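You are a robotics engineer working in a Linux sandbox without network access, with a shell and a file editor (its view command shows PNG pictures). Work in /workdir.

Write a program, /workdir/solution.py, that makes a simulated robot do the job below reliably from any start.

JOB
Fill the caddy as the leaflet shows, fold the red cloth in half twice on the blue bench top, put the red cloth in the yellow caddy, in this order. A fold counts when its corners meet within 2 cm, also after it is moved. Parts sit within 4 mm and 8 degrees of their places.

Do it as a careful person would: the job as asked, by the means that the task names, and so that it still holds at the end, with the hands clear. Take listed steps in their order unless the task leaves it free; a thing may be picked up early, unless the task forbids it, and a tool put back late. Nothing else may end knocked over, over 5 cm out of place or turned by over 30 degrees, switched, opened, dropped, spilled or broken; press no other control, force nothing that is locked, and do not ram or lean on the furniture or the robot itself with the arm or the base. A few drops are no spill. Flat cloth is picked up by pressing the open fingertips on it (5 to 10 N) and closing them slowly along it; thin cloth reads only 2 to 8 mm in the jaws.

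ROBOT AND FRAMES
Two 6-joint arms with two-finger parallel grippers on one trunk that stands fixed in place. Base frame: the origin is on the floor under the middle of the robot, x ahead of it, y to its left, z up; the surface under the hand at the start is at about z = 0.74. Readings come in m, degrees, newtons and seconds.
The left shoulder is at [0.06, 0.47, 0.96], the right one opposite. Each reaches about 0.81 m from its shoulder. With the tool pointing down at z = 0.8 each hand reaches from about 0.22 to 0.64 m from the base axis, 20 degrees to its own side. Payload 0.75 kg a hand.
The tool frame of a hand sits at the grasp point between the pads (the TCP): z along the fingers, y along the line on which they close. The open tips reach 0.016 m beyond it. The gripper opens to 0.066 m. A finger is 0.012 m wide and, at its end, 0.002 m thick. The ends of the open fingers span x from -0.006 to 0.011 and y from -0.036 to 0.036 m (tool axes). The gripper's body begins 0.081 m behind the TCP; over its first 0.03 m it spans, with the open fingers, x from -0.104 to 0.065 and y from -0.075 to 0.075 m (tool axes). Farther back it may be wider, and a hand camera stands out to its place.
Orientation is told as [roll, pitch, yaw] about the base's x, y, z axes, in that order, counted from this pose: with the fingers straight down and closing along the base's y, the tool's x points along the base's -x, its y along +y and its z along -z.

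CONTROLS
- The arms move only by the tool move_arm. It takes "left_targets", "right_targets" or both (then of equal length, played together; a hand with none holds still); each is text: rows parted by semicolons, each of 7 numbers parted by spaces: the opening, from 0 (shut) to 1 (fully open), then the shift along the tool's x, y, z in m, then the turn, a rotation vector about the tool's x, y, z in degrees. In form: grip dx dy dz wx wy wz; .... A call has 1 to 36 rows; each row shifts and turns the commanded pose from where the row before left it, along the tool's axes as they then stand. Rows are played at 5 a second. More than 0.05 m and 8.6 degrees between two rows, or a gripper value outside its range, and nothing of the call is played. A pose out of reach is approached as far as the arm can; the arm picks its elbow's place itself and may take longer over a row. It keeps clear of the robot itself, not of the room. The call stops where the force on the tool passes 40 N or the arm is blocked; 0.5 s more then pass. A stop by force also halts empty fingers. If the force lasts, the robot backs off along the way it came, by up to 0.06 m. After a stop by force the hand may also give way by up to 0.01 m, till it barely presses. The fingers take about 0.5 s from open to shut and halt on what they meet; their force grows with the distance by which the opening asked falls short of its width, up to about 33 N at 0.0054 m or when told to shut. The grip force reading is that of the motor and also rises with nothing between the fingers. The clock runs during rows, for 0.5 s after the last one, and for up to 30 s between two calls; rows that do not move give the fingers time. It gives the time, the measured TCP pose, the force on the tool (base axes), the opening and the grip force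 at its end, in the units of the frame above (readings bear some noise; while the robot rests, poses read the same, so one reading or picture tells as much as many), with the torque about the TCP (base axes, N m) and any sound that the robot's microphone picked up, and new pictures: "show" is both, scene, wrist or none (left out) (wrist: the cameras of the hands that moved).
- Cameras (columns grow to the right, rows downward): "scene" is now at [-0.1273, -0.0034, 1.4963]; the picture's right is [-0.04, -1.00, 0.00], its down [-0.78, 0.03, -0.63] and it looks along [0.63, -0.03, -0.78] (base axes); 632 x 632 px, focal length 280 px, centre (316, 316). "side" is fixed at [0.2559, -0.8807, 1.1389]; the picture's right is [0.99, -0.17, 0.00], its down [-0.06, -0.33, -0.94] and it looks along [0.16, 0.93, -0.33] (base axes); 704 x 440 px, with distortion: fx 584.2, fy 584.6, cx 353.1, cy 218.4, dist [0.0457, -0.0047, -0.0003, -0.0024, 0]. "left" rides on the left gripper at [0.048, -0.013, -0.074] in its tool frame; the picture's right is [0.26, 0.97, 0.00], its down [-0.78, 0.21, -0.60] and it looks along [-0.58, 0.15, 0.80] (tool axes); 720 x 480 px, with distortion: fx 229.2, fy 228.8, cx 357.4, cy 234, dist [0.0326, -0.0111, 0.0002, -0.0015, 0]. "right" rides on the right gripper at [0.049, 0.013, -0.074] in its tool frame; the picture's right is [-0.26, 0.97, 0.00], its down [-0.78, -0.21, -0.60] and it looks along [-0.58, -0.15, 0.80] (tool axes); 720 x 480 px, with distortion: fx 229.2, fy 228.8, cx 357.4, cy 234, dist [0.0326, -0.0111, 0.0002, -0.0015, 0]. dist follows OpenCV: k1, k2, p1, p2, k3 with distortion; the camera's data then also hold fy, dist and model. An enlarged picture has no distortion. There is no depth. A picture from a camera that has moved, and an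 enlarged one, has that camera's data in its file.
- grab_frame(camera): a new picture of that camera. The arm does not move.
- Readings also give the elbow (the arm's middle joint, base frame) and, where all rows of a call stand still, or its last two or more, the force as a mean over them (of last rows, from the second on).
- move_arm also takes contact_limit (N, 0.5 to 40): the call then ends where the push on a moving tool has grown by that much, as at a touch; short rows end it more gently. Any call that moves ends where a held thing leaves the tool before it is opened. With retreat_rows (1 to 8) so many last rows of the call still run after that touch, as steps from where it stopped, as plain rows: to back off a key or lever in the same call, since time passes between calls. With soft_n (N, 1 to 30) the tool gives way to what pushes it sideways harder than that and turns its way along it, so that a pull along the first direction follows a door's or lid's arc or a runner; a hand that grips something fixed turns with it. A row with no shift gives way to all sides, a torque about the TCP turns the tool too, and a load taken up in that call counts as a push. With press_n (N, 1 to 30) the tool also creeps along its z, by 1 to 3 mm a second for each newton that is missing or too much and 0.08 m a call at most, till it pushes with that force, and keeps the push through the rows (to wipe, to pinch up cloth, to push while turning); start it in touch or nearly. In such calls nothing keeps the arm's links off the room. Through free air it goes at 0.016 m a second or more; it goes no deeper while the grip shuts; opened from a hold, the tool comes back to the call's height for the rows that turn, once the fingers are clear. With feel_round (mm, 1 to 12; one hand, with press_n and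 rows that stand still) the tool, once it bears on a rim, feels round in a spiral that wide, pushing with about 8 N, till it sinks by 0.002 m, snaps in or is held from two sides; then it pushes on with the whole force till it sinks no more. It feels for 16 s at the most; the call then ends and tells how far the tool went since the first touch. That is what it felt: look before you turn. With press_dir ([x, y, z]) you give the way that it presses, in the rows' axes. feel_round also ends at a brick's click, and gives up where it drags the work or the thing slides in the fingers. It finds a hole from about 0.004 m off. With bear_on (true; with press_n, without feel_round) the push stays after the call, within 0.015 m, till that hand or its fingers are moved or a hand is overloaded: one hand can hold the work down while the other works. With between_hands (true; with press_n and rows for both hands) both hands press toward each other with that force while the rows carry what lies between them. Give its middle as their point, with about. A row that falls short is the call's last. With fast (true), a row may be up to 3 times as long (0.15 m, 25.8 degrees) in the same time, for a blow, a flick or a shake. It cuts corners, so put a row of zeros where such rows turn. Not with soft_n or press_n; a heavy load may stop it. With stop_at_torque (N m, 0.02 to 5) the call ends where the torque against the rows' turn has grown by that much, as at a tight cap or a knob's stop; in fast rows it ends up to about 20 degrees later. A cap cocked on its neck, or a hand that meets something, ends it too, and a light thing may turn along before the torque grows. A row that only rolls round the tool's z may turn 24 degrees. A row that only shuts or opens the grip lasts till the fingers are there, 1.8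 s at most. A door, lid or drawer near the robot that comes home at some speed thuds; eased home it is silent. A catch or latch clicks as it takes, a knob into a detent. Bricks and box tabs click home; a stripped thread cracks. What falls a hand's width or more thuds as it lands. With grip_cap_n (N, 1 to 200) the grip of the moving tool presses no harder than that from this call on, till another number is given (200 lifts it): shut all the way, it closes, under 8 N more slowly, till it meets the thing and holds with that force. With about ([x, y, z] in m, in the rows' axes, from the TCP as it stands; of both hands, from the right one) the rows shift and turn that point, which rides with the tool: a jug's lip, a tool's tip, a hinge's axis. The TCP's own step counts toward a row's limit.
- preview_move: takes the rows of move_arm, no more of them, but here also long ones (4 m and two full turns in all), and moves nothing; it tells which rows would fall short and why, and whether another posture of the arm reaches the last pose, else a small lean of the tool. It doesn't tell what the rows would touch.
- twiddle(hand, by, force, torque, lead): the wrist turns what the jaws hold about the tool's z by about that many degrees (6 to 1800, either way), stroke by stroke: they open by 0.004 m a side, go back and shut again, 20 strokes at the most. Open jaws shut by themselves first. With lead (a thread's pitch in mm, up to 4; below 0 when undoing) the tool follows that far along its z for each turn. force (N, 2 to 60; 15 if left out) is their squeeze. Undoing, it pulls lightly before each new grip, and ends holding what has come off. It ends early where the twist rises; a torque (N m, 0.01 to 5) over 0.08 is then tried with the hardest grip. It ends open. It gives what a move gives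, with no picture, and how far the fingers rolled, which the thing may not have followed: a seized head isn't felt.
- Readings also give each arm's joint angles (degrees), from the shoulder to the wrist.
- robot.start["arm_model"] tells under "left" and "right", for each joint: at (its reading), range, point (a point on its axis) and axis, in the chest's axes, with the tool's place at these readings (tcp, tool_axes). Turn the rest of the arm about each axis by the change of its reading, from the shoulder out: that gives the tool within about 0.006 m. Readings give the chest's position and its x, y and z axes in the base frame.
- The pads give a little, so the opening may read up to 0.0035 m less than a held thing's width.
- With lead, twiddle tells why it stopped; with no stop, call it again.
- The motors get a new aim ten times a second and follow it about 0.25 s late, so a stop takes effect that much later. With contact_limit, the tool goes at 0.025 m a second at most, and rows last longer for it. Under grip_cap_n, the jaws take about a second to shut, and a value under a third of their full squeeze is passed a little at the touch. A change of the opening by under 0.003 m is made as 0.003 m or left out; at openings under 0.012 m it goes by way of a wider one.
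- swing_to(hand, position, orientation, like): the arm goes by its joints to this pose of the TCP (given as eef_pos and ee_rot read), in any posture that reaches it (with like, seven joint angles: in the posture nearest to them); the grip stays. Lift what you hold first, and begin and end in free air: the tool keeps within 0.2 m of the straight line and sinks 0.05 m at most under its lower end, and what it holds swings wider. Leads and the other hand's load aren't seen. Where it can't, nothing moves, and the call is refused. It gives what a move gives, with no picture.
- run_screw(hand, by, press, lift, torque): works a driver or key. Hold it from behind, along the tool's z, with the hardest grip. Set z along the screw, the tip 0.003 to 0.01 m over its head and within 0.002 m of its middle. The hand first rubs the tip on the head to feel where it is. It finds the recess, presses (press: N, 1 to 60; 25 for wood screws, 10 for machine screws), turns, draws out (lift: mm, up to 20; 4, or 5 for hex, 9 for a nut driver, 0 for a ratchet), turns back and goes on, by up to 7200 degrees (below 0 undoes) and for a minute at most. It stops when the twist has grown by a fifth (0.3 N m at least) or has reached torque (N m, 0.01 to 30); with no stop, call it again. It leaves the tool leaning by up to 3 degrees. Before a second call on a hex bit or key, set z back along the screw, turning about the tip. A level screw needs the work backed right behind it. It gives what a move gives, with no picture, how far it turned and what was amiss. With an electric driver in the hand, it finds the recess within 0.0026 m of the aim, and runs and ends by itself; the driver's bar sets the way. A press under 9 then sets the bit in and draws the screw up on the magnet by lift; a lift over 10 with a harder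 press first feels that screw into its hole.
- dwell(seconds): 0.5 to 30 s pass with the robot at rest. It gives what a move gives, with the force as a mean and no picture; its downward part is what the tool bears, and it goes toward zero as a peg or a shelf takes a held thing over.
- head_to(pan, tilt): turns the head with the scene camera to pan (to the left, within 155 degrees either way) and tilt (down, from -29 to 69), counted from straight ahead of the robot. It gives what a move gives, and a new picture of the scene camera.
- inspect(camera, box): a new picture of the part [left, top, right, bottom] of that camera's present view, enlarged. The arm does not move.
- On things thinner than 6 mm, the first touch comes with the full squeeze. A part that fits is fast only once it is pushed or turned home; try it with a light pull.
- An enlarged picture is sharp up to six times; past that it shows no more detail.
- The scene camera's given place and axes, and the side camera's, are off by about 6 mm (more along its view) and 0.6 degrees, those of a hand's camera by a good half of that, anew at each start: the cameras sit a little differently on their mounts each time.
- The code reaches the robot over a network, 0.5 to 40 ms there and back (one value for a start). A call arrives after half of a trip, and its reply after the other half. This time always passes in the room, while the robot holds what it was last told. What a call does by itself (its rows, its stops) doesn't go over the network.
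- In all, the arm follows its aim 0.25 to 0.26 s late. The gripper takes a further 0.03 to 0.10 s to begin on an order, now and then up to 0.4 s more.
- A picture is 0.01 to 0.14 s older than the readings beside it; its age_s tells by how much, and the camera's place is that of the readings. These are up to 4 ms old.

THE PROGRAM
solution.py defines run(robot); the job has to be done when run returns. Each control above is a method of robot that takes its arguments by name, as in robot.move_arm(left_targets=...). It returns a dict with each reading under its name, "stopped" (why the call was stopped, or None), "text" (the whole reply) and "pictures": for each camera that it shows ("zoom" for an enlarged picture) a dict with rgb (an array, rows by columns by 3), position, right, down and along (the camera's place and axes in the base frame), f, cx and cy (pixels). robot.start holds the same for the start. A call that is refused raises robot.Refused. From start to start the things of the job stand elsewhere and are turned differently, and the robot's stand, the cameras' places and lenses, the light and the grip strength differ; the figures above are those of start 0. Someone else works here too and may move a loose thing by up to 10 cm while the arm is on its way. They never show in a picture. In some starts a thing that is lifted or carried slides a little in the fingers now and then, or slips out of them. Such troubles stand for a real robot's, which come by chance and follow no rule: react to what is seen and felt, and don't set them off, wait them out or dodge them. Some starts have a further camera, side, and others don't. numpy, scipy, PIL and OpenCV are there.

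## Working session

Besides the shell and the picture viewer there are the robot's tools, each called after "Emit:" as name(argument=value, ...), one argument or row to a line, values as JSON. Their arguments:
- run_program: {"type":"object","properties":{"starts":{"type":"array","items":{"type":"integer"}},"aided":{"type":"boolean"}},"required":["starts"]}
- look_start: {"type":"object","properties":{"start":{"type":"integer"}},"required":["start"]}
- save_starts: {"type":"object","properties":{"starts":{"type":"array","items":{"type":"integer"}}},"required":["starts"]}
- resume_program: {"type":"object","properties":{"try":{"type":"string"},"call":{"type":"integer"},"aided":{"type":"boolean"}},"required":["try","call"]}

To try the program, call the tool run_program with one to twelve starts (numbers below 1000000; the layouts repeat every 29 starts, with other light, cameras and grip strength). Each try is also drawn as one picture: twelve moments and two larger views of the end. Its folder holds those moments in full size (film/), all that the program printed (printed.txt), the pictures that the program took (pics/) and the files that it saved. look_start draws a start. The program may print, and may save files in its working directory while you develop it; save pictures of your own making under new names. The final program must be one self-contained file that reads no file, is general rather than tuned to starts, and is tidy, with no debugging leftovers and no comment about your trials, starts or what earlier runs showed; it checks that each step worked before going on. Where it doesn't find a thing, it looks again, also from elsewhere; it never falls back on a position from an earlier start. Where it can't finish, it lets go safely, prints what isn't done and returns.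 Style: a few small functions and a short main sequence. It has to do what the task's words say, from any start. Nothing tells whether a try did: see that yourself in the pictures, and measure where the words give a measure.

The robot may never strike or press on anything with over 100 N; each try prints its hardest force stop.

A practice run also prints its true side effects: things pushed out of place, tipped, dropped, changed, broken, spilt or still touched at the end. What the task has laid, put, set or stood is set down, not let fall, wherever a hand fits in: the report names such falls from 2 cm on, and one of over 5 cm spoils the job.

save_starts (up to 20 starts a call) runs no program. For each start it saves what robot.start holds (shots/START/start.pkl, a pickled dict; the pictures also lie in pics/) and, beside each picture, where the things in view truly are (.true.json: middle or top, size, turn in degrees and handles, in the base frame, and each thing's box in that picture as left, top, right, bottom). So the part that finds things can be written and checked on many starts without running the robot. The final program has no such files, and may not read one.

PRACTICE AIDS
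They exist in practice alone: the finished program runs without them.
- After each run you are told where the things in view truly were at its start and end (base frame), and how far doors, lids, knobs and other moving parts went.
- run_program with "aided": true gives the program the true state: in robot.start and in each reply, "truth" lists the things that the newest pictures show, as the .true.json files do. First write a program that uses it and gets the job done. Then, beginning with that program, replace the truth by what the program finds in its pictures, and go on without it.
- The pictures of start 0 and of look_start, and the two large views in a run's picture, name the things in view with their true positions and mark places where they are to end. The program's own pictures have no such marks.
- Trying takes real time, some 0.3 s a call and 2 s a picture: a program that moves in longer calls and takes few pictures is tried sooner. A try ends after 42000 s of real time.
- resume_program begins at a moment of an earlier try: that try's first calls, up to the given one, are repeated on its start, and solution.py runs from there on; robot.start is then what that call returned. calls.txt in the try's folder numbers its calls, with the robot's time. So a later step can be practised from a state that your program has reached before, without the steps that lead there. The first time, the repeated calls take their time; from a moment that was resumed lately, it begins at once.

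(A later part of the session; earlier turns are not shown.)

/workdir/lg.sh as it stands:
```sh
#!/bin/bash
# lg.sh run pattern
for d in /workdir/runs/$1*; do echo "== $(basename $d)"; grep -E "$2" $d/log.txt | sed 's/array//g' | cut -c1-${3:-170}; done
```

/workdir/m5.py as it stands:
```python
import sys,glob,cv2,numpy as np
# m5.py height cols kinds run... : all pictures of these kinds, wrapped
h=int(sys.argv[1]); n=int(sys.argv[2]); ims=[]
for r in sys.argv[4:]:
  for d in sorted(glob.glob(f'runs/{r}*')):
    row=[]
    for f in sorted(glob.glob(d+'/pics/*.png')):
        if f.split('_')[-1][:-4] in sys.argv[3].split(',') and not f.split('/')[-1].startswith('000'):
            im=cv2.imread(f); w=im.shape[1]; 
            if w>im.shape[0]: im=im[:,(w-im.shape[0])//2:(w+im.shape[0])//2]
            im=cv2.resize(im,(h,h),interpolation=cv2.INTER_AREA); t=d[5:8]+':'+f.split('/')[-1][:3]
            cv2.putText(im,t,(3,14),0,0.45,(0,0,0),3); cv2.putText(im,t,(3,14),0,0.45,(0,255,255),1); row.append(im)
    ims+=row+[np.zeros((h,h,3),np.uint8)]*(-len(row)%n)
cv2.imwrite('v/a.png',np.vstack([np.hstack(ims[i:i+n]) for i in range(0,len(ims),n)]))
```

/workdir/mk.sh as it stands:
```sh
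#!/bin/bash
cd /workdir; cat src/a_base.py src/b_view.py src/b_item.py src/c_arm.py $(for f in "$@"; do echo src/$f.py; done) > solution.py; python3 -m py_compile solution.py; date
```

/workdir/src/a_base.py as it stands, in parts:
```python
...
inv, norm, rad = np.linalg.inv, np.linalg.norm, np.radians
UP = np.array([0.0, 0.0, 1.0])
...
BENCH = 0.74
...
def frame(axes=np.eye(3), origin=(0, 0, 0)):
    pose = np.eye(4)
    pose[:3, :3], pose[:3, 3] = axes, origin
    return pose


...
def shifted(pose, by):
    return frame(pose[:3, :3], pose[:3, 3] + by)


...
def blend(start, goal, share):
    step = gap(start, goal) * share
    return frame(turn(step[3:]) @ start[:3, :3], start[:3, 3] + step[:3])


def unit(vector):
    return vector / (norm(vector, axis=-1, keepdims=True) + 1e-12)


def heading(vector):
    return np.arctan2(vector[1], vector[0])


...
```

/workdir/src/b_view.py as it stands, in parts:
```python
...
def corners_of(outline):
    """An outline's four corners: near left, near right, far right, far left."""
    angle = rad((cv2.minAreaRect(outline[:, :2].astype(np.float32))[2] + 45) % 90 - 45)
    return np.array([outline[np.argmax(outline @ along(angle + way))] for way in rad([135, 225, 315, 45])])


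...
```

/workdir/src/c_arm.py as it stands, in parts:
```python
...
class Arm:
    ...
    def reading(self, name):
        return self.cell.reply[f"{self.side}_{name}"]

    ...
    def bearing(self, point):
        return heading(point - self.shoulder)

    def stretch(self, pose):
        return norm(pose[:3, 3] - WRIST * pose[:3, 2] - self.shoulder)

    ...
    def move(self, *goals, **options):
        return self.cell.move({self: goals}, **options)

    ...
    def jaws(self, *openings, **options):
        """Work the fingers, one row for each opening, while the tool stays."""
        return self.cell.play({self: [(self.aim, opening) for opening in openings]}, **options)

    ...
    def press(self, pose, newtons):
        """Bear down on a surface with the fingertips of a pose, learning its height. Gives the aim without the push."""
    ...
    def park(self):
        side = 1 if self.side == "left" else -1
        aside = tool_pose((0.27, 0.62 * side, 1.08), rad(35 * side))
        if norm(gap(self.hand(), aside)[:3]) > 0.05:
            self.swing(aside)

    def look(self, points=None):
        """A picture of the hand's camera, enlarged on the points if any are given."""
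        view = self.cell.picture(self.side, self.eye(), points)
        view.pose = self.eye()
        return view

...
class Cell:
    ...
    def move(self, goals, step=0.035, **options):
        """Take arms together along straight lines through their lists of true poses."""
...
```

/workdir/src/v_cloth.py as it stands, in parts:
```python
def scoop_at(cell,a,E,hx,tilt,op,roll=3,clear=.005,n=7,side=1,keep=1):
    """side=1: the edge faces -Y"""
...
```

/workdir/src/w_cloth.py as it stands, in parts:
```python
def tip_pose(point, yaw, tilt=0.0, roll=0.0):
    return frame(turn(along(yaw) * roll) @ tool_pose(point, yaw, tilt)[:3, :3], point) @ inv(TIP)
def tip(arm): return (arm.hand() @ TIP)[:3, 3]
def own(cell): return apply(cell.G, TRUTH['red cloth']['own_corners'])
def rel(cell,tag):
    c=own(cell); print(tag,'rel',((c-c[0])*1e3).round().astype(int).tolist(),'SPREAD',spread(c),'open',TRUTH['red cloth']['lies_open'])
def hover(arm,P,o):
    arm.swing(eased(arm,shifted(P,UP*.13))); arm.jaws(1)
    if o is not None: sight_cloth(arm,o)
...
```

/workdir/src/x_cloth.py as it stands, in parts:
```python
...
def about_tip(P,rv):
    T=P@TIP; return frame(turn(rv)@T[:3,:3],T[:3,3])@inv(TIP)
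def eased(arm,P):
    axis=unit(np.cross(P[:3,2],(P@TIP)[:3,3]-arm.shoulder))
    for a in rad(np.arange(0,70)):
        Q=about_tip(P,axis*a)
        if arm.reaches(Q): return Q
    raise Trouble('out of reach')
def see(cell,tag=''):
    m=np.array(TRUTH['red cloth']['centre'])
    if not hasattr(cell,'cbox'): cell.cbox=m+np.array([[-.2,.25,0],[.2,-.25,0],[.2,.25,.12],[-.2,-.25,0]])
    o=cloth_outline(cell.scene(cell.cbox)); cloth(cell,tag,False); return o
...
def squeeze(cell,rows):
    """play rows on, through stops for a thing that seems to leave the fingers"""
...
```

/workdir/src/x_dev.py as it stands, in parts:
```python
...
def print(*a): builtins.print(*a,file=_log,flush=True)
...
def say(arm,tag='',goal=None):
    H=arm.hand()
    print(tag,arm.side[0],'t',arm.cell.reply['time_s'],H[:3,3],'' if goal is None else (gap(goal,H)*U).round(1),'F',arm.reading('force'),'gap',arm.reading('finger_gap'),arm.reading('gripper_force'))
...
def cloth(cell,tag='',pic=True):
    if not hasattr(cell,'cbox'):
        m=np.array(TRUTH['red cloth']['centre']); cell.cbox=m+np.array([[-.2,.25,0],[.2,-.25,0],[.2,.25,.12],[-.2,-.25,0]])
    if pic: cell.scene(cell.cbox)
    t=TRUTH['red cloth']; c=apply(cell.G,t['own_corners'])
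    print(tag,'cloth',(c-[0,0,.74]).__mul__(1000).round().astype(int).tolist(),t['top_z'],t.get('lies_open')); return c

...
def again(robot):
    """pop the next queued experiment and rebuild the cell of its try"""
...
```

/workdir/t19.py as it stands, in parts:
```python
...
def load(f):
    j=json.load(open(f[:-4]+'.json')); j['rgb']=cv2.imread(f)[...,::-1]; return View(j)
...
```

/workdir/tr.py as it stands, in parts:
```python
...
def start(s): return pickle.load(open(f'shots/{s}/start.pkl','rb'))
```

View /workdir/v/a.png

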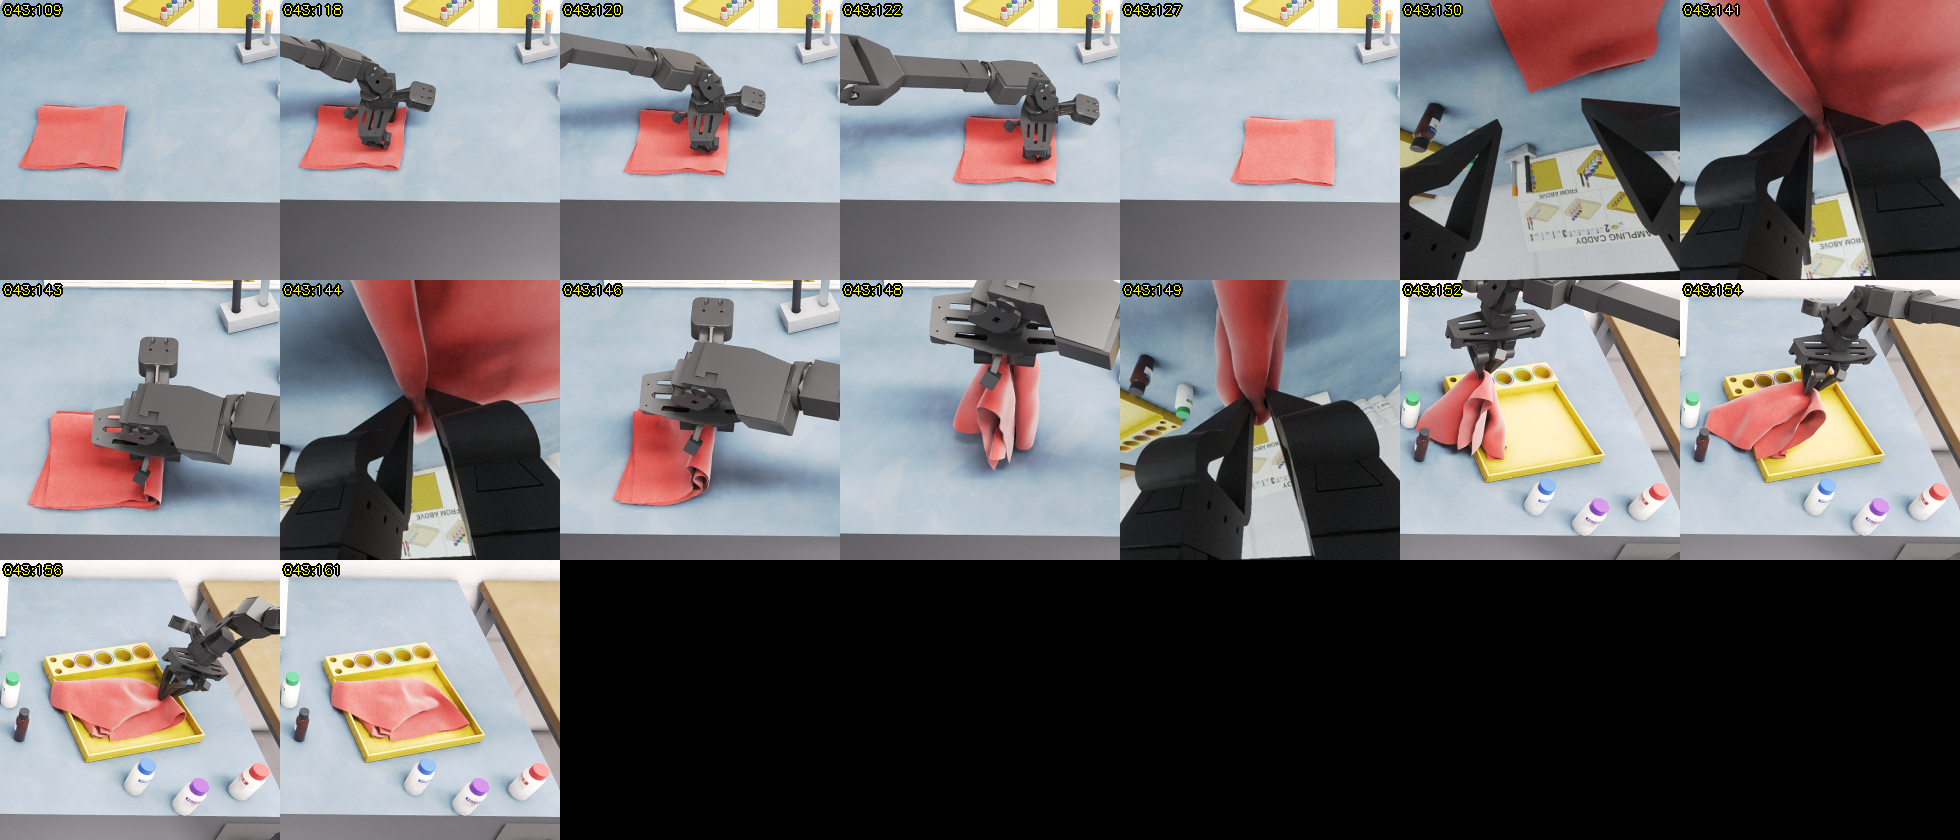

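```bash
cd /workdir; grep -n swing_to runs/043_start23/calls.txt | tail -6; cat >> src/u_cloth.py <<'E'
def corner_grip(cell,a,o,which,op=.9,clear=.004,roll=3,n=8,keep=1):
    c=corners_of(o); c[:,2]=BENCH; C=c[which]; u=unit(unit(c[which-1]-C)+unit(c[which-3]-C))
    yaw=heading(u)-np.pi/2; side=1
    if np.cos(yaw-a.bearing(C))<0: yaw+=np.pi; side=-1
    t=next(t for t in rad(np.arange(0,45,1)) if a.stretch(tip_pose(C+u*.04,yaw,t,rad(roll)*side))<.58); print('tilt',np.degrees(t),C,u)
    hover(a,tip_pose(C+u*.03,yaw,t),o); P=scoop_at(cell,a,C,yaw,t,op,roll,clear,n,side=side,keep=keep); a.look()
    return u,yaw,t,side
def hang_test(cell,o,arm='right',which=2,top=.25,flip=1,lean=30,**k):
    a=getattr(cell,arm); u,yaw,t,side=corner_grip(cell,a,o,which,**k); p=tip(a); p[2]=BENCH; print('corner-tip',((own(cell)-tip(a))*1e3).round().tolist())
    def at(s,z,lean=0): return eased(a,tip_pose(p+u*s+UP*z,yaw,t*max(0,1-z/.1),rad(lean)*side))
    a.move(at(0,.03),step=.02); cloth(cell,'lift'); a.look()
    a.move(at(.01,.09),at(.04,.15),step=.02); cloth(cell,'lift2')
    a.move(at(.07,top),step=.02); cloth(cell,'hang'); rel(cell,'hang'); a.look(); print(tip(a),a.reading('finger_gap'))
    s0,w=(-.06,1) if flip else (.2,-1)
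    a.move(at(s0,top),step=.02); a.move(at(s0+w*.02,.19),at(s0+w*.08,.15,-w*lean*.4),step=.015); cloth(cell,'drag')
    a.move(at(s0+w*.14,.1,-w*lean*.8),at(s0+w*.19,.05,-w*lean),at(s0+w*.23,.014,-w*lean),step=.015); cloth(cell,'laid'); rel(cell,'laid')
    a.jaws(.2,.4,.4); a.move(at(s0+w*.26,.03,-w*lean),at(s0+w*.26,.14),step=.02); a.park(); cloth(cell,'in'); rel(cell,'in')
E
cat > src/r2.py <<'E'
@guarded
def run(robot):
    cell,kw=again(robot); cell.cbox=np.array([[.22,.35,.74],[.55,-.1,.74],[.45,.3,.95],[.22,-.1,.95]])
    o=see(cell)
    hang_test(cell,o,**kw)
E
rm -f q/*; echo "[('043_start23',dict(flip=0)),('043_start23',dict(arm='left',which=0,flip=1))]" > queue.txt; ./mk.sh x_dev x_cloth w_cloth v_cloth u_cloth r2
```

```text
60:60 80.8 s swing_to
88:88 114.3 s swing_to
91:91 117.5 s swing_to
105:105 132.6 s swing_to
107:107 135.4 s swing_to
135:135 167.2 s swing_to
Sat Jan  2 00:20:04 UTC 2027
```

Emit:
resume_program(
  try="043_start23",
  call=105,
  aided=true,
)

```text
start 23: the program ran to its end; ended at 170 s after 34 calls; force stops 0; side effects: none; picture: runs/044_start23/film.png
truly, at the start (base frame, m): red capped bottle middle [0.268, -0.536, 0.782], turned 158.0 degrees; green capped bottle middle [0.476, -0.12, 0.782], turned 154.0 degrees; blue capped bottle middle [0.276, -0.342, 0.782], turned -62.0 degrees; purple capped bottle middle [0.237, -0.421, 0.782], turned -87.0 degrees; small spirit bottle middle [0.385, -0.136, 0.785], turned 146.0 degrees; thermometer case middle [0.615, -0.082, 0.807], turned -71.0 degrees; black labelling marker middle [0.599, -0.037, 0.807], turned -71.0 degrees; red cloth middle [0.385, 0.134, 0.741], its own corners [[0.227, 0.329, 0.741], [0.236, -0.053, 0.742], [0.534,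 -0.055, 0.741], [0.526, 0.327, 0.741]], 100% lying open; blue bench top top [0.56, 0.005, 0.74], turned -90.0 degrees; yellow caddy top [0.453, -0.36, 0.745], turned 12.0 degrees; pen stand middle [0.607, -0.06, 0.755], turned -71.0 degrees; yellow caddy middle [0.48, -0.354, 0.757], turned 12.0 degrees; leaflet middle [0.773, 0.085, 0.873], turned -90.0 degrees
truly, at the end (base frame, m): red capped bottle middle [0.268, -0.536, 0.782], turned 158.0 degrees; green capped bottle middle [0.476, -0.12, 0.782], turned 154.0 degrees; blue capped bottle middle [0.276, -0.342, 0.782], turned -62.0 degrees; purple capped bottle middle [0.237, -0.421, 0.782], turned -87.0 degrees; small spirit bottle middle [0.385, -0.136, 0.785], turned 146.0 degrees; thermometer case middle [0.615, -0.082, 0.807], turned -71.0 degrees; black labelling marker middle [0.599, -0.037, 0.807], turned -71.0 degrees; red cloth middle [0.335, 0.117, 0.749], its own corners [[0.264, 0.203, 0.741], [0.285, 0.191, 0.744], [0.253, 0.178, 0.743], [0.289, 0.202, 0.741]], 26% lying open; blue bench top top [0.56, 0.005, 0.74], turned -90.0 degrees; yellow caddy top [0.453, -0.36, 0.745], turned 12.0 degrees
```

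Emit:
resume_program(
  try="043_start23",
  call=105,
  aided=true,
)

```text
start 23: the program ran to its end; ended at 179 s after 32 calls; force stops 0; side effects: none; picture: runs/045_start23/film.png
truly, at the start (base frame, m): red capped bottle middle [0.268, -0.536, 0.782], turned 158.0 degrees; green capped bottle middle [0.476, -0.12, 0.782], turned 154.0 degrees; blue capped bottle middle [0.276, -0.342, 0.782], turned -62.0 degrees; purple capped bottle middle [0.237, -0.421, 0.782], turned -87.0 degrees; small spirit bottle middle [0.385, -0.136, 0.785], turned 146.0 degrees; thermometer case middle [0.615, -0.082, 0.807], turned -71.0 degrees; black labelling marker middle [0.599, -0.037, 0.807], turned -71.0 degrees; red cloth middle [0.385, 0.134, 0.741], its own corners [[0.227, 0.329, 0.741], [0.236, -0.053, 0.742], [0.534, -0.055, 0.741], [0.526, 0.327, 0.741]], 100% lying open; blue bench top top [0.56, 0.005, 0.74], turned -90.0 degrees; yellow caddy top [0.453, -0.36, 0.745], turned 12.0 degrees; pen stand middle [0.607, -0.06, 0.755], turned -71.0 degrees; yellow caddy middle [0.48, -0.354, 0.757], turned 12.0 degrees; leaflet middle [0.773, 0.085, 0.873], turned -90.0 degrees
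truly, at the end (base frame, m): red capped bottle middle [0.268, -0.536, 0.782], turned 158.0 degrees; green capped bottle middle [0.476, -0.12, 0.782], turned 154.0 degrees; blue capped bottle middle [0.276, -0.342, 0.782], turned -62.0 degrees; purple capped bottle middle [0.237, -0.421, 0.782], turned -87.0 degrees; small spirit bottle middle [0.385, -0.136, 0.785], turned 146.0 degrees; thermometer case middle [0.615, -0.082, 0.807], turned -71.0 degrees; black labelling marker middle [0.599, -0.037, 0.807], turned -71.0 degrees; red cloth middle [0.349, 0.121, 0.75], its own corners [[0.436, 0.046, 0.754], [0.427, 0.032, 0.758], [0.438, 0.015, 0.752], [0.229, 0.2, 0.743]], 33% lying open; blue bench top top [0.56, 0.005, 0.74], turned -90.0 degrees; yellow caddy top [0.453, -0.36, 0.745], turned 12.0 degrees
```

```bash
cd /workdir; ./lg.sh 044 '.' 200 | head -60;./lg.sh 045 '.' 200 | head -60; python3 m5.py 220 9 zoom,right,left 044 045
```

```text
== 044_start23
JOB 0 043_start23 {'flip': 0}
 cloth [[272, 246, 3], [268, 236, 3], [274, 232, 6], [280, 234, 1]] 0.762 0.27
tilt 18.0 [0.422 0.051 0.74 ] [-0.717  0.697  0.   ]
sight right 31 97 [ 1.8 -0.6  0.2 -0.1 -0.2 -0. ]
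press r t 144.9 [0.403 0.067 0.76 ] [ 1.1  0.1 -0.5  0.  -0.3  0.7] F [6.8, 11.7, 16.5] gap 0.0593 0.1
STOP 146.7 stopped in row 5 (right hand): the held thing left the tool; the commanded pose is now the measured one
half [(0.0105, 1.1)]
NIP r 0 0.0034 23.2 [ 5.7  3.7  9.7  1.4 -0.7 -0. ]
corner-tip [[-118.0, 155.0, -11.0], [-122.0, 145.0, -11.0], [-116.0, 138.0, -8.0], [-110.0, 143.0, -13.0]]
lift cloth [[270, 248, 3], [266, 238, 4], [272, 231, 6], [278, 236, 1]] 0.796 0.25
lift2 cloth [[298, 179, 3], [297, 169, 4], [305, 159, 6], [308, 171, 1]] 0.911 0.13
hang cloth [[371, 155, 36], [368, 157, 51], [358, 145, 68], [376, 161, 45]] 1.009 0.11
hang rel [[0, 0, 0], [-3, 2, 15], [-13, -11, 32], [5, 6, 9]] SPREAD 36 open 0.11
[0.337 0.144 0.991] 0.0032
drag cloth [[284, 233, 1], [288, 222, 3], [254, 221, 1], [309, 223, 1]] 0.909 0.15
laid cloth [[276, 215, 1], [297, 203, 4], [266, 190, 3], [301, 215, 1]] 0.789 0.25
laid rel [[0, 0, 0], [21, -12, 3], [-10, -25, 2], [25, 0, 0]] SPREAD 43 open 0.25
in cloth [[276, 216, 1], [297, 204, 4], [265, 191, 3], [301, 215, 1]] 0.788 0.26
in rel [[0, 0, 0], [21, -12, 3], [-11, -25, 2], [25, -1, 0]] SPREAD 43 open 0.26
== 045_start23
JOB 1 043_start23 {'arm': 'left', 'which': 0, 'flip': 1}
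 cloth [[272, 246, 3], [268, 236, 3], [274, 232, 6], [280, 234, 1]] 0.762 0.27
tilt 0.0 [0.275 0.245 0.74 ] [ 0.672 -0.74   0.   ]
sight left 53 97 [ 0.6 -0.8 -0.6 -0.1  0.  -0.1]
press l t 142.5 [0.295 0.23  0.758] [ 1.4  1.   0.3 -0.2 -0.2  0.4] F [1.6, -2.7, 15.9] gap 0.0598 1.0
half [(0.0117, 0.1)]
FIRM 0.07 [(0.0048, 5.9)] [(0.0048, 5.7)]
FIRM 0.09 [(0.0048, 5.7)] [(0.0036, 23.1)]
NIP l 2 0.0036 23.1 [ 0.4  1.8  2.3 -0.1 -0.1  0.3]
corner-tip [[-4.0, 2.0, 25.0], [-14.0, -8.0, 11.0], [-3.0, -0.0, 28.0], [-18.0, 9.0, 9.0]]
lift cloth [[310, 206, 49], [299, 197, 35], [312, 204, 52], [290, 221, 13]] 0.792 0.25
lift2 cloth [[337, 177, 175], [326, 168, 162], [338, 175, 179], [272, 239, 13]] 0.919 0.23
hang cloth [[357, 155, 277], [345, 146, 264], [358, 153, 281], [304, 241, 33]] 1.021 0.15
hang rel [[0, 0, 0], [-12, -9, -13], [1, -2, 4], [-53, 86, -244]] SPREAD 269 open 0.15
[0.358 0.154 0.993] 0.0034
drag cloth [[325, 191, 179], [311, 184, 166], [326, 188, 182], [223, 335, 15]] 0.922 0.23
laid cloth [[433, 76, 36], [420, 70, 23], [435, 74, 39], [248, 213, 3]] 0.783 0.29
laid rel [[0, 0, 0], [-13, -6, -13], [2, -2, 3], [-185, 137, -33]] SPREAD 236 open 0.29
in cloth [[447, 58, 14], [438, 44, 18], [449, 27, 12], [241, 213, 3]] 0.78 0.33
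in rel [[0, 0, 0], [-9, -14, 4], [2, -31, -2], [-206, 155, -11]] SPREAD 279 open 0.33
```

View /workdir/v/a.png

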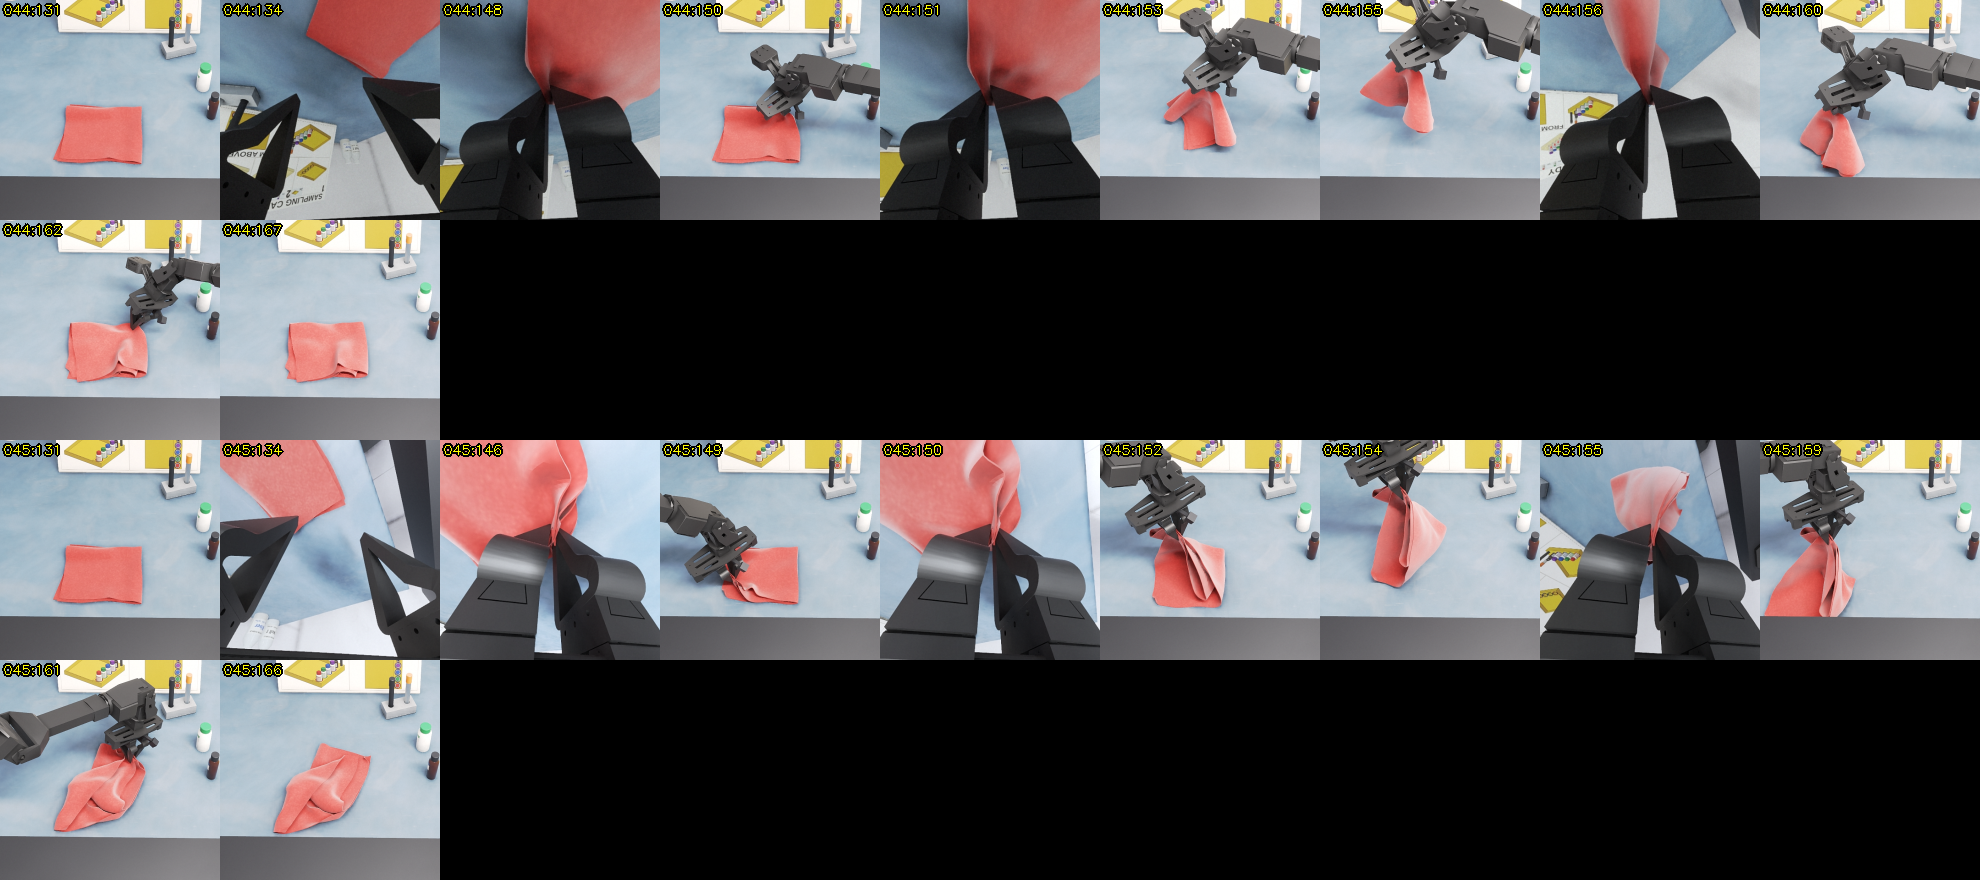

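```bash
cd /workdir; cat > lay.py <<'E'
import json,glob,numpy as np,cv2
def things(k):
    T={}
    for f in glob.glob(f'shots/{k}/pics/*.true.json'):
        j=json.load(open(f))
        for t in (j if isinstance(j,list) else j.get('things',j)): T[t['name']+('T' if 'top' in t else '')]=t
    return T
if __name__=='__main__':
  ims=[]
  for k in range(29):
    T=things(k); S=300; im=np.full((int(.75*S),int(1.3*S),3),255,np.uint8)
    px=lambda p:(int((0.55-p[1])*S),int((0.85-p[0])*S))
    def rect(c,sz,yaw,col,fill=-1):
        a=np.radians(yaw); R=np.array([[np.cos(a),-np.sin(a)],[np.sin(a),np.cos(a)]]); P=[px(np.array(c[:2])+R@(np.array(s)*sz[:2])/2) for s in ((1,1),(1,-1),(-1,-1),(-1,1))]
        cv2.fillPoly(im,[np.array(P)],col)
    b=T['blue bench topT']; rect(b['top'],np.array(b['size']),b['yaw'],(240,220,200))
    c=T['yellow caddy']; rect(c['centre'],np.array(c['size']),c['yaw'],(0,100,140)); d=T['yellow caddyT']; rect(d['top'],np.array(d['size']),d['yaw'],(60,220,240))
    for n in ('pen stand','leaflet'):
        if n in T: rect(T[n]['centre'],np.array(T[n]['size']),T[n]['yaw'],(120,120,120))
    cv2.fillPoly(im,[np.array([px(p) for p in T['red cloth']['own_corners']])],(120,120,240))
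    for y in (.47,-.47): cv2.circle(im,px((.06,y)),int(.588*S),(0,160,0),1)
    cv2.putText(im,str(k),(3,18),0,.6,(0,0,0),2); ims.append(im)
    print(k,c['centre'][:2],c['yaw'],end=' | ')
  ims+=[ims[0]*0]
  cv2.imwrite('v/a.png',np.vstack([np.hstack(ims[i:i+5]) for i in range(0,30,5)]))
E
python3 lay.py
```

```text
0 [0.455, -0.2] -90.0 | 1 [0.51, -0.227] -163.0 | 2 [0.509, -0.284] 104.0 | 3 [0.534, -0.249] 125.0 | 4 [0.44, -0.045] -177.0 | 5 [0.511, -0.257] 81.0 | 6 [0.56, -0.494] 119.0 | 7 [0.455, -0.35] -90.0 | 8 [0.557, -0.21] -130.0 | 9 [0.496, -0.358] 179.0 | 10 [0.455, -0.2] -90.0 | 11 [0.471, -0.299] 110.0 | 12 [0.474, -0.45] 75.0 | 13 [0.505, -0.15] -90.0 | 14 [0.455, -0.3] -90.0 | 15 [0.487, -0.394] 52.0 | 16 [0.507, -0.344] -121.0 | 17 [0.455, -0.2] -90.0 | 18 [0.51, -0.259] 139.0 | 19 [0.481, -0.324] -172.0 | 20 [0.539, -0.256] 178.0 | 21 [0.447, -0.406] 91.0 | 22 [0.526, -0.317] 172.0 | 23 [0.48, -0.354] 12.0 | 24 [0.483, -0.216] 166.0 | 25 [0.455, -0.2] -90.0 | 26 [0.473, -0.22] 0.0 | 27 [0.488, -0.237] 166.0 | 28 [0.565, -0.34] -178.0 | 
```

View /workdir/v/a.png

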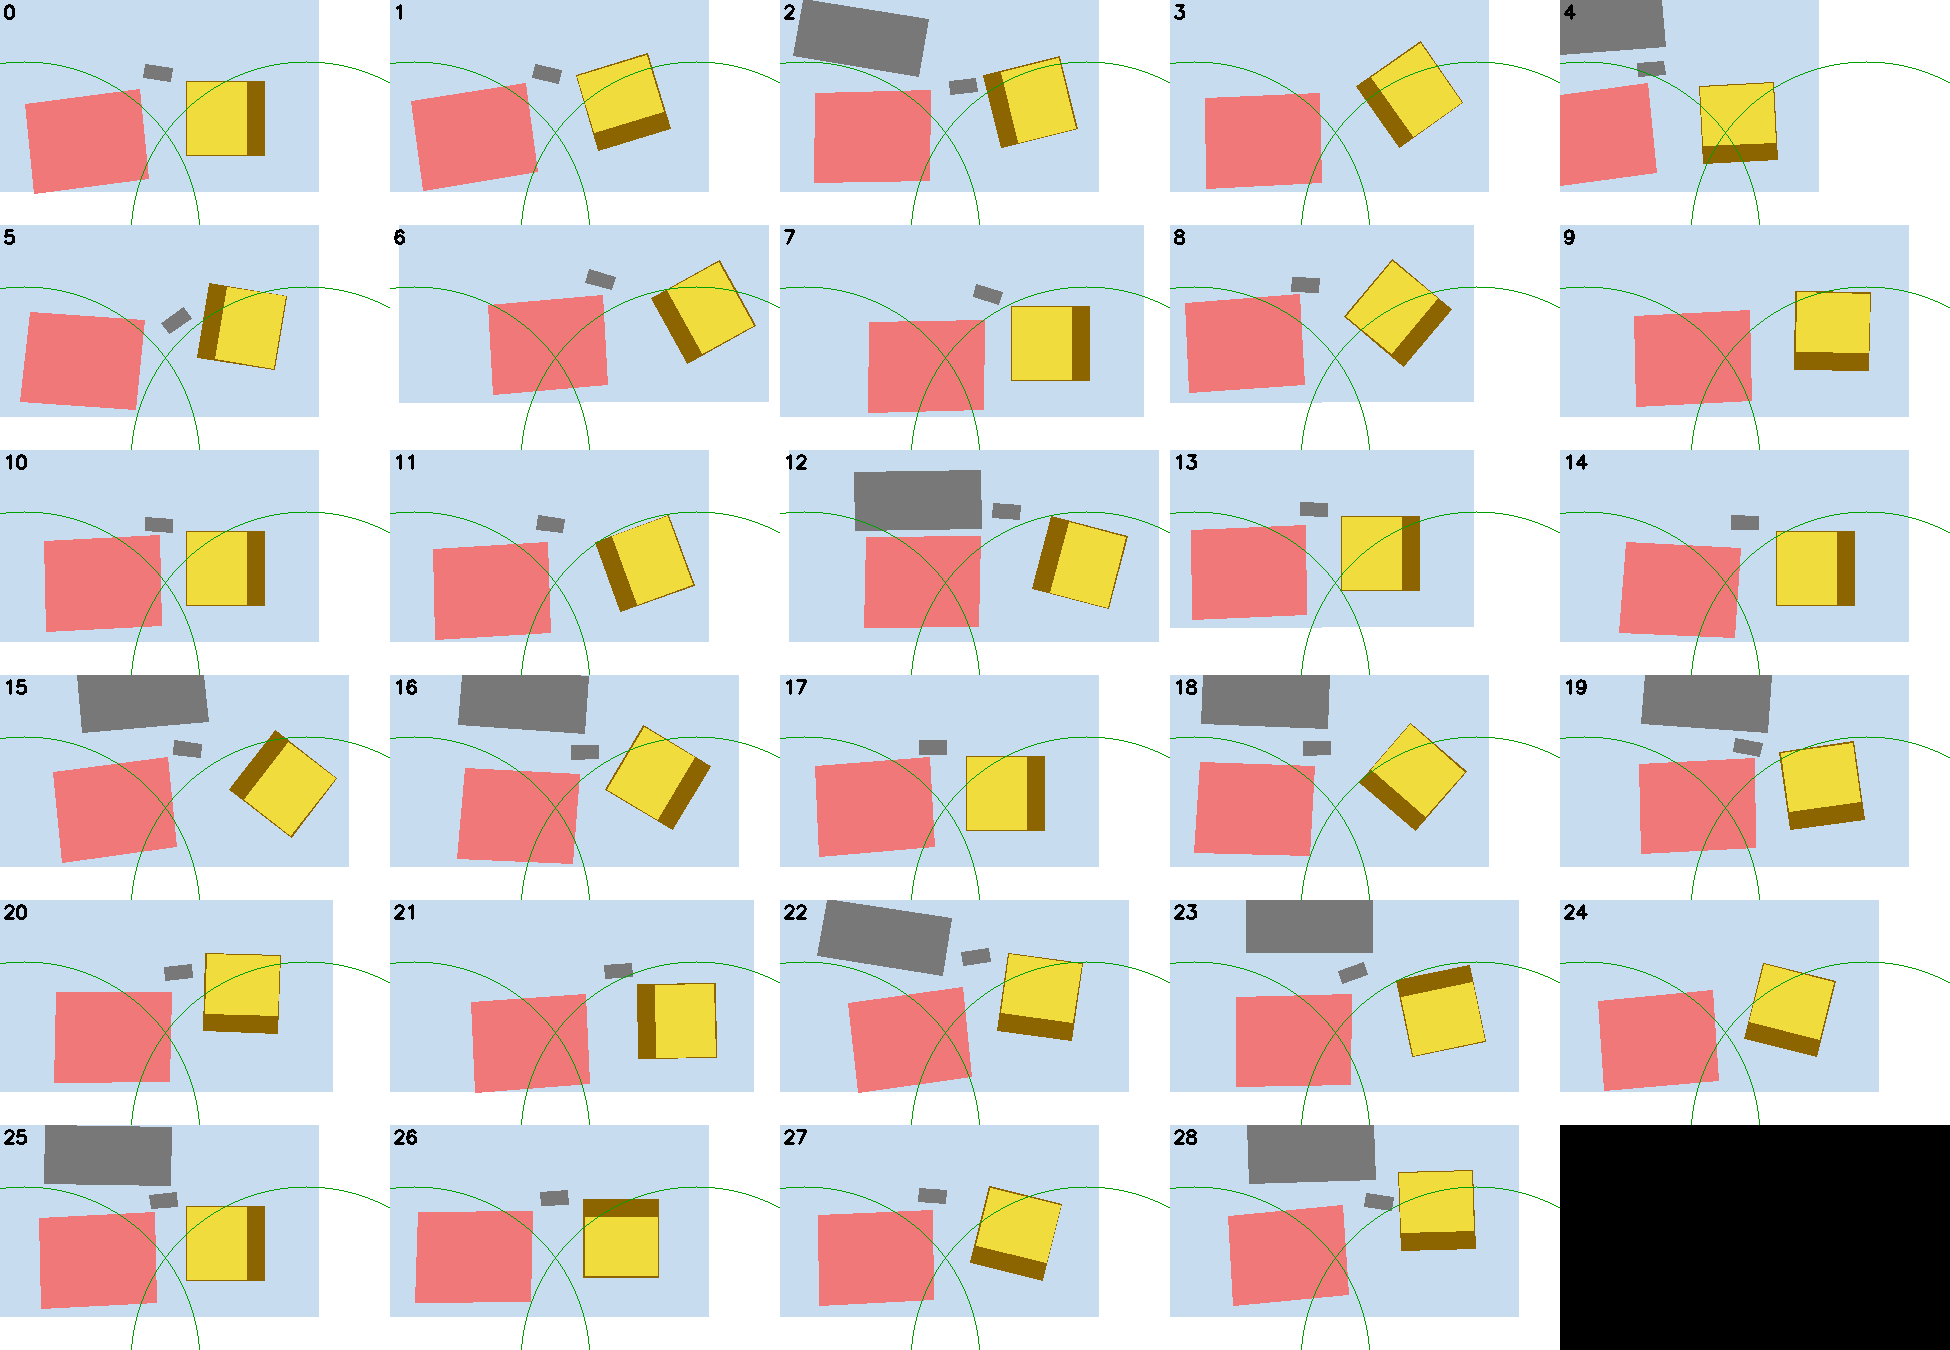

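```bash
cd /workdir; cat > src/t_cloth.py <<'E'
def carried(aim,start,end):
    """an aim moved as a pose moves from start to end"""
    return frame(end[:3,:3]@start[:3,:3].T@aim[:3,:3],aim[:3,3]+end[:3,3]-start[:3,3])
def firm(cell,arms):
    for x in (.07,.09,.055,.12):
        weak=[a for a in arms if a.reading('gripper_force')<14]
        if not weak: break
        was=[(a.reading('finger_gap'),a.reading('gripper_force')) for a in weak]
        squeeze(cell,{a:[(a.aim,x+a.reading('finger_gap')/.066-.05),(a.aim,0)] for a in weak}); print('FIRM',x,was,[(a.reading('finger_gap'),a.reading('gripper_force')) for a in weak])
def scoop3(cell,a,o,E,u,w0=.055,h=.0065,clear=.005,n=6,cap=22,end=.012):
    yaw=heading(u)-np.pi/2; side=1
    if np.cos(yaw-a.bearing(E))<0: yaw+=np.pi; side=-1
    I=E+u*(w0-clear); I[2]=BENCH+h
    def pose(w,t):
        r=min(np.arcsin(min(1,h/w)),rad(cap))
        return tip_pose(I-(u*np.cos(r)+UP*np.sin(r))*w/2+UP*.008*np.sin(t),yaw,t,r*side)
    t=next(t for t in rad(np.arange(0,45,1)) if max(a.stretch(pose(w,t)) for w in (w0,end))<.58); print('tilt',np.degrees(t))
    P=pose(w0,t); hover(a,P,o); a.jaws(w0/.066); light=a.press(P,n); say(a,'press',P); a.look(); pushed=a.aim
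    ws=np.linspace(w0,end,int((w0-end)/.0035)+1)[1:]
    for part in np.array_split(ws,2):
        squeeze(cell,{a:[(shifted(carried(pushed,P,pose(w,t)),-UP*.0002*(i%2)),w/.066) for i,w in enumerate(part)]}); say(a,'closing',pose(part[-1],t)); a.look()
    Q=pose(end,t); L=carried(light,P,Q)
    squeeze(cell,{a:[(blend(a.aim,L,.5),end/.066),(blend(a.aim,L,.7),0),(blend(a.aim,L,.7),0)]}); firm(cell,[a]); squeeze(cell,{a:[(L,0)]})
    say(a,'shut',Q); a.look(); return yaw,t,side
def across(cell,a,o,C,u,d=.024,n=6):
    yaw=heading(u); side=1
    if np.cos(yaw-a.bearing(C))<0: yaw+=np.pi; side=-1
    t=next(t for t in rad(np.arange(0,45,1)) if a.stretch(tip_pose(C+u*d,yaw,t))<.58); print('tilt',np.degrees(t))
    P=tip_pose(C+u*d+UP*.008*np.sin(t),yaw,t); hover(a,P,o); light=a.press(P,n); say(a,'press',P); a.look(); pushed=a.aim
    for part in np.array_split(np.linspace(1,.22,13)[1:],2):
        squeeze(cell,{a:[(shifted(pushed,-UP*.0002*(i%2)),x) for i,x in enumerate(part)]}); say(a,'closing',P); a.look()
    squeeze(cell,{a:[(blend(a.aim,light,.5),.22),(blend(a.aim,light,.7),0),(blend(a.aim,light,.7),0)]}); firm(cell,[a]); squeeze(cell,{a:[(light,0)]})
    say(a,'shut',P); a.look(); return yaw,t,side
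def hang_test(cell,o,arm='left',which=0,top=.25,flip=1,lean=35,how='scoop',**k):
    a=getattr(cell,arm); c=corners_of(o); c[:,2]=BENCH; C=c[which]; u=unit(unit(c[which-1]-C)+unit(c[which-3]-C))
    if how=='scoop': yaw,t,side=scoop3(cell,a,o,C,u,**k)
    else: yaw,t,side=across(cell,a,o,C,u,**k)
    p=tip(a); p[2]=BENCH; print('corner-tip',((own(cell)-tip(a))*1e3).round().tolist())
    def at(s,z,lean=0): return eased(a,about_tip(tip_pose(p+u*s+UP*z,yaw),np.cross(u,UP)*rad(lean)))
    a.move(at(0,.03,15),step=.02); cloth(cell,'lift')
    a.move(at(.01,.09,15),at(.04,.15,15),step=.02); cloth(cell,'lift2')
    a.move(at(.07,top),step=.02); cloth(cell,'hang'); rel(cell,'hang'); print(tip(a),a.reading('finger_gap'))
    s0,w=(-.02,1) if flip else (.24,-1)
    a.move(at(s0,top),step=.02); a.move(at(s0+w*.02,.19),at(s0+w*.08,.15,-w*lean*.4),step=.015); cloth(cell,'drag')
    a.move(at(s0+w*.14,.1,-w*lean*.8),at(s0+w*.19,.05,-w*lean),at(s0+w*.23,.014,-w*lean),step=.015); cloth(cell,'laid'); rel(cell,'laid')
    a.jaws(.2,.35,.35); a.move(at(s0+w*.26,.04,-w*lean),at(s0+w*.27,.14),step=.02); a.park(); cloth(cell,'in'); rel(cell,'in')
E
rm -f q/*; echo "[('043_start23',dict(flip=1)),('043_start23',dict(how='across',flip=0))]" > queue.txt; ./mk.sh x_dev x_cloth w_cloth v_cloth u_cloth t_cloth r2
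```

```text
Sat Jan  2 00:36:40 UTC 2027
```

Emit:
resume_program(
  try="043_start23",
  call=105,
  aided=true,
)

```text
start 23: the program ran to its end; ended at 143 s after 11 calls; force stops 1, the hardest at 63 N; side effects: tap cloth is still touched; picture: runs/046_start23/film.png
truly, at the start (base frame, m): red capped bottle middle [0.268, -0.536, 0.782], turned 158.0 degrees; green capped bottle middle [0.476, -0.12, 0.782], turned 154.0 degrees; blue capped bottle middle [0.276, -0.342, 0.782], turned -62.0 degrees; purple capped bottle middle [0.237, -0.421, 0.782], turned -87.0 degrees; small spirit bottle middle [0.385, -0.136, 0.785], turned 146.0 degrees; thermometer case middle [0.615, -0.082, 0.807], turned -71.0 degrees; black labelling marker middle [0.599, -0.037, 0.807], turned -71.0 degrees; red cloth middle [0.385, 0.134, 0.741], its own corners [[0.227, 0.329, 0.741], [0.236, -0.053, 0.742], [0.534, -0.055, 0.741], [0.526, 0.327, 0.741]], 100% lying open; blue bench top top [0.56, 0.005, 0.74], turned -90.0 degrees; yellow caddy top [0.453, -0.36, 0.745], turned 12.0 degrees; pen stand middle [0.607, -0.06, 0.755], turned -71.0 degrees; yellow caddy middle [0.48, -0.354, 0.757], turned 12.0 degrees; leaflet middle [0.773, 0.085, 0.873], turned -90.0 degrees
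truly, at the end (base frame, m): red capped bottle middle [0.268, -0.536, 0.782], turned 158.0 degrees; green capped bottle middle [0.476, -0.12, 0.782], turned 154.0 degrees; blue capped bottle middle [0.276, -0.342, 0.782], turned -62.0 degrees; purple capped bottle middle [0.237, -0.421, 0.782], turned -87.0 degrees; small spirit bottle middle [0.385, -0.136, 0.785], turned 146.0 degrees; thermometer case middle [0.615, -0.082, 0.807], turned -71.0 degrees; black labelling marker middle [0.599, -0.037, 0.807], turned -71.0 degrees; red cloth middle [0.322, 0.139, 0.744], its own corners [[0.262, 0.231, 0.742], [0.254, 0.224, 0.743], [0.253, 0.224, 0.755], [0.264, 0.224, 0.741]], 27% lying open; blue bench top top [0.56, 0.005, 0.74], turned -90.0 degrees; yellow caddy top [0.453, -0.36, 0.745], turned 12.0 degrees; pen stand middle [0.607, -0.06, 0.755], turned -71.0 degrees
```

Emit:
resume_program(
  try="043_start23",
  call=105,
  aided=true,
)

```text
start 23: the program ran to its end; ended at 170 s after 32 calls; force stops 0; side effects: none; picture: runs/047_start23/film.png
truly, at the start (base frame, m): red capped bottle middle [0.268, -0.536, 0.782], turned 158.0 degrees; green capped bottle middle [0.476, -0.12, 0.782], turned 154.0 degrees; blue capped bottle middle [0.276, -0.342, 0.782], turned -62.0 degrees; purple capped bottle middle [0.237, -0.421, 0.782], turned -87.0 degrees; small spirit bottle middle [0.385, -0.136, 0.785], turned 146.0 degrees; thermometer case middle [0.615, -0.082, 0.807], turned -71.0 degrees; black labelling marker middle [0.599, -0.037, 0.807], turned -71.0 degrees; red cloth middle [0.385, 0.134, 0.741], its own corners [[0.227, 0.329, 0.741], [0.236, -0.053, 0.742], [0.534, -0.055, 0.741], [0.526, 0.327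, 0.741]], 100% lying open; blue bench top top [0.56, 0.005, 0.74], turned -90.0 degrees; yellow caddy top [0.453, -0.36, 0.745], turned 12.0 degrees; pen stand middle [0.607, -0.06, 0.755], turned -71.0 degrees; yellow caddy middle [0.48, -0.354, 0.757], turned 12.0 degrees; leaflet middle [0.773, 0.085, 0.873], turned -90.0 degrees
truly, at the end (base frame, m): red capped bottle middle [0.268, -0.536, 0.782], turned 158.0 degrees; green capped bottle middle [0.476, -0.12, 0.782], turned 154.0 degrees; blue capped bottle middle [0.276, -0.342, 0.782], turned -62.0 degrees; purple capped bottle middle [0.237, -0.421, 0.782], turned -87.0 degrees; small spirit bottle middle [0.385, -0.136, 0.785], turned 146.0 degrees; thermometer case middle [0.615, -0.082, 0.807], turned -71.0 degrees; black labelling marker middle [0.599, -0.037, 0.807], turned -71.0 degrees; red cloth middle [0.387, 0.117, 0.755], its own corners [[0.307, 0.213, 0.756], [0.301, 0.204, 0.758], [0.297, 0.197, 0.775], [0.34, 0.093, 0.741]], 22% lying open; blue bench top top [0.56, 0.005, 0.74], turned -90.0 degrees; yellow caddy top [0.453, -0.36, 0.745], turned 12.0 degrees
```

```bash
cd /workdir; ./lg.sh 046 '.' 200 | tail -n +4;./lg.sh 047 '.' 200 | tail -n +4; sed -i 's/if w>im.shape\[0\]: im=im\[:,(w-im.shape\[0\])\/\/2:(w+im.shape\[0\])\/\/2\]/if w>im.shape[0]: im=im[40:340,210:510]/' m5.py; python3 m5.py 280 7 zoom,right,left 046 047
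```

```text
tilt 0.0
sight left 56 97 [ 0.7 -0.5 -0.5 -0.1  0.  -0. ]
press l t 141.9 [0.291 0.229 0.759] [ 0.8 -2.4  0.1 -0.   0.2 -0.1] F [-6.8, 5.8, 19.3] gap 0.0546 0.1
STOP 143.2 stopped in row 4 (left hand): the force on the tool passed its limit at 63 N (the readings are from after the stop); the commanded pose is now the measured one
~~~~^^^^^^^^^^^^^^^^^^
  File "solution.py", line 1133, in scoop3
    squeeze(cell,{a:[(shifted(carried(pushed,P,pose(w,t)),-UP*.0002*(i%2)),w/.066) for i,w in enumerate(part)]}); say(a,'closing',pose(part[-1],t)); a.look()
    ~~~~~~~^^^^^^^^^^^^^^^^^^^^^^^^^^^^^^^^^^^^^^^^^^^^^^^^^^^^^^^^^^^^^^^^^^^^^^^^^^^^^^^^^^^^^^^^^^^^^^^^^^^^^
  File "solution.py", line 833, in squeeze
    try: return cell.play(rows)
                ~~~~~~~~~^^^^^^
  File "solution.py", line 691, in play
    raise Trouble(reply["stopped"])
<run_path>.Trouble: stopped in row 4 (left hand): the force on the tool passed its limit at 63 N (the readings are from after the stop); the commanded pose is now the measured one
tilt 0.0
sight left 57 97 [ 0.2 -0.2 -0.4 -0.2  0.  -0. ]
press l t 141.0 [0.292 0.225 0.757] [-0.7 -0.5  0.7 -0.7  0.   0.6] F [1.0, 0.5, 21.4] gap 0.0655 0.1
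closing l t 142.8 [0.29  0.223 0.757] [-2.7 -2.4  0.8 -0.7  0.1  0.8] F [-3.4, -4.3, 23.7] gap 0.0406 2.6
STOP 144.0 stopped in row 1 (left hand): the held thing left the tool; the commanded pose is now the measured one
closing l t 147.5 [0.292 0.225 0.757] [-0.7 -1.1  1.  -0.7 -0.1  0.7] F [1.5, -4.2, 14.5] gap 0.0143 0.1
shut l t 150.0 [0.293 0.224 0.757] [ 0.  -1.7  1.1 -0.9 -0.4  0.7] F [3.3, -4.2, 9.4] gap 0.0036 23.4
corner-tip [[-3.0, 1.0, 28.0], [-15.0, 7.0, 22.0], [-12.0, 5.0, 30.0], [-10.0, 4.0, -0.0]]
lift cloth [[284, 232, 55], [273, 237, 46], [275, 236, 58], [295, 252, 1]] 0.811 0.25
lift2 cloth [[311, 201, 177], [300, 206, 169], [305, 203, 184], [257, 261, 1]] 0.934 0.18
hang cloth [[336, 174, 278], [324, 181, 273], [331, 175, 285], [270, 140, 27]] 1.032 0.11
hang rel [[0, 0, 0], [-12, 7, -5], [-5, 1, 7], [-66, -34, -251]] SPREAD 267 open 0.11
[0.337 0.174 0.991] 0.0036
drag cloth [[396, 106, 175], [385, 111, 167], [390, 107, 182], [373, 85, 1]] 0.932 0.14
TEXT 163.1 left hand out of reach, approached as far as the arm can: row 10 (row 10: the arm can't take that pose from this posture; short by 0.008 m and 0.0 degrees)
laid cloth [[315, 196, 84], [306, 199, 73], [309, 197, 89], [351, 106, 1]] 0.843 0.17
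laid rel [[0, 0, 0], [-9, 3, -11], [-6, 1, 5], [37, -90, -83]] SPREAD 134 open 0.17
TEXT 167.3 left hand out of reach, approached as far as the arm can: row 4 (row 4: the arm would meet the robot's body; short by 0.01 m and 3.0 degrees)
in cloth [[319, 226, 16], [313, 217, 18], [309, 210, 35], [351, 106, 1]] 0.788 0.22
in rel [[0, 0, 0], [-6, -9, 2], [-10, -16, 19], [33, -120, -15]] SPREAD 125 open 0.22
```

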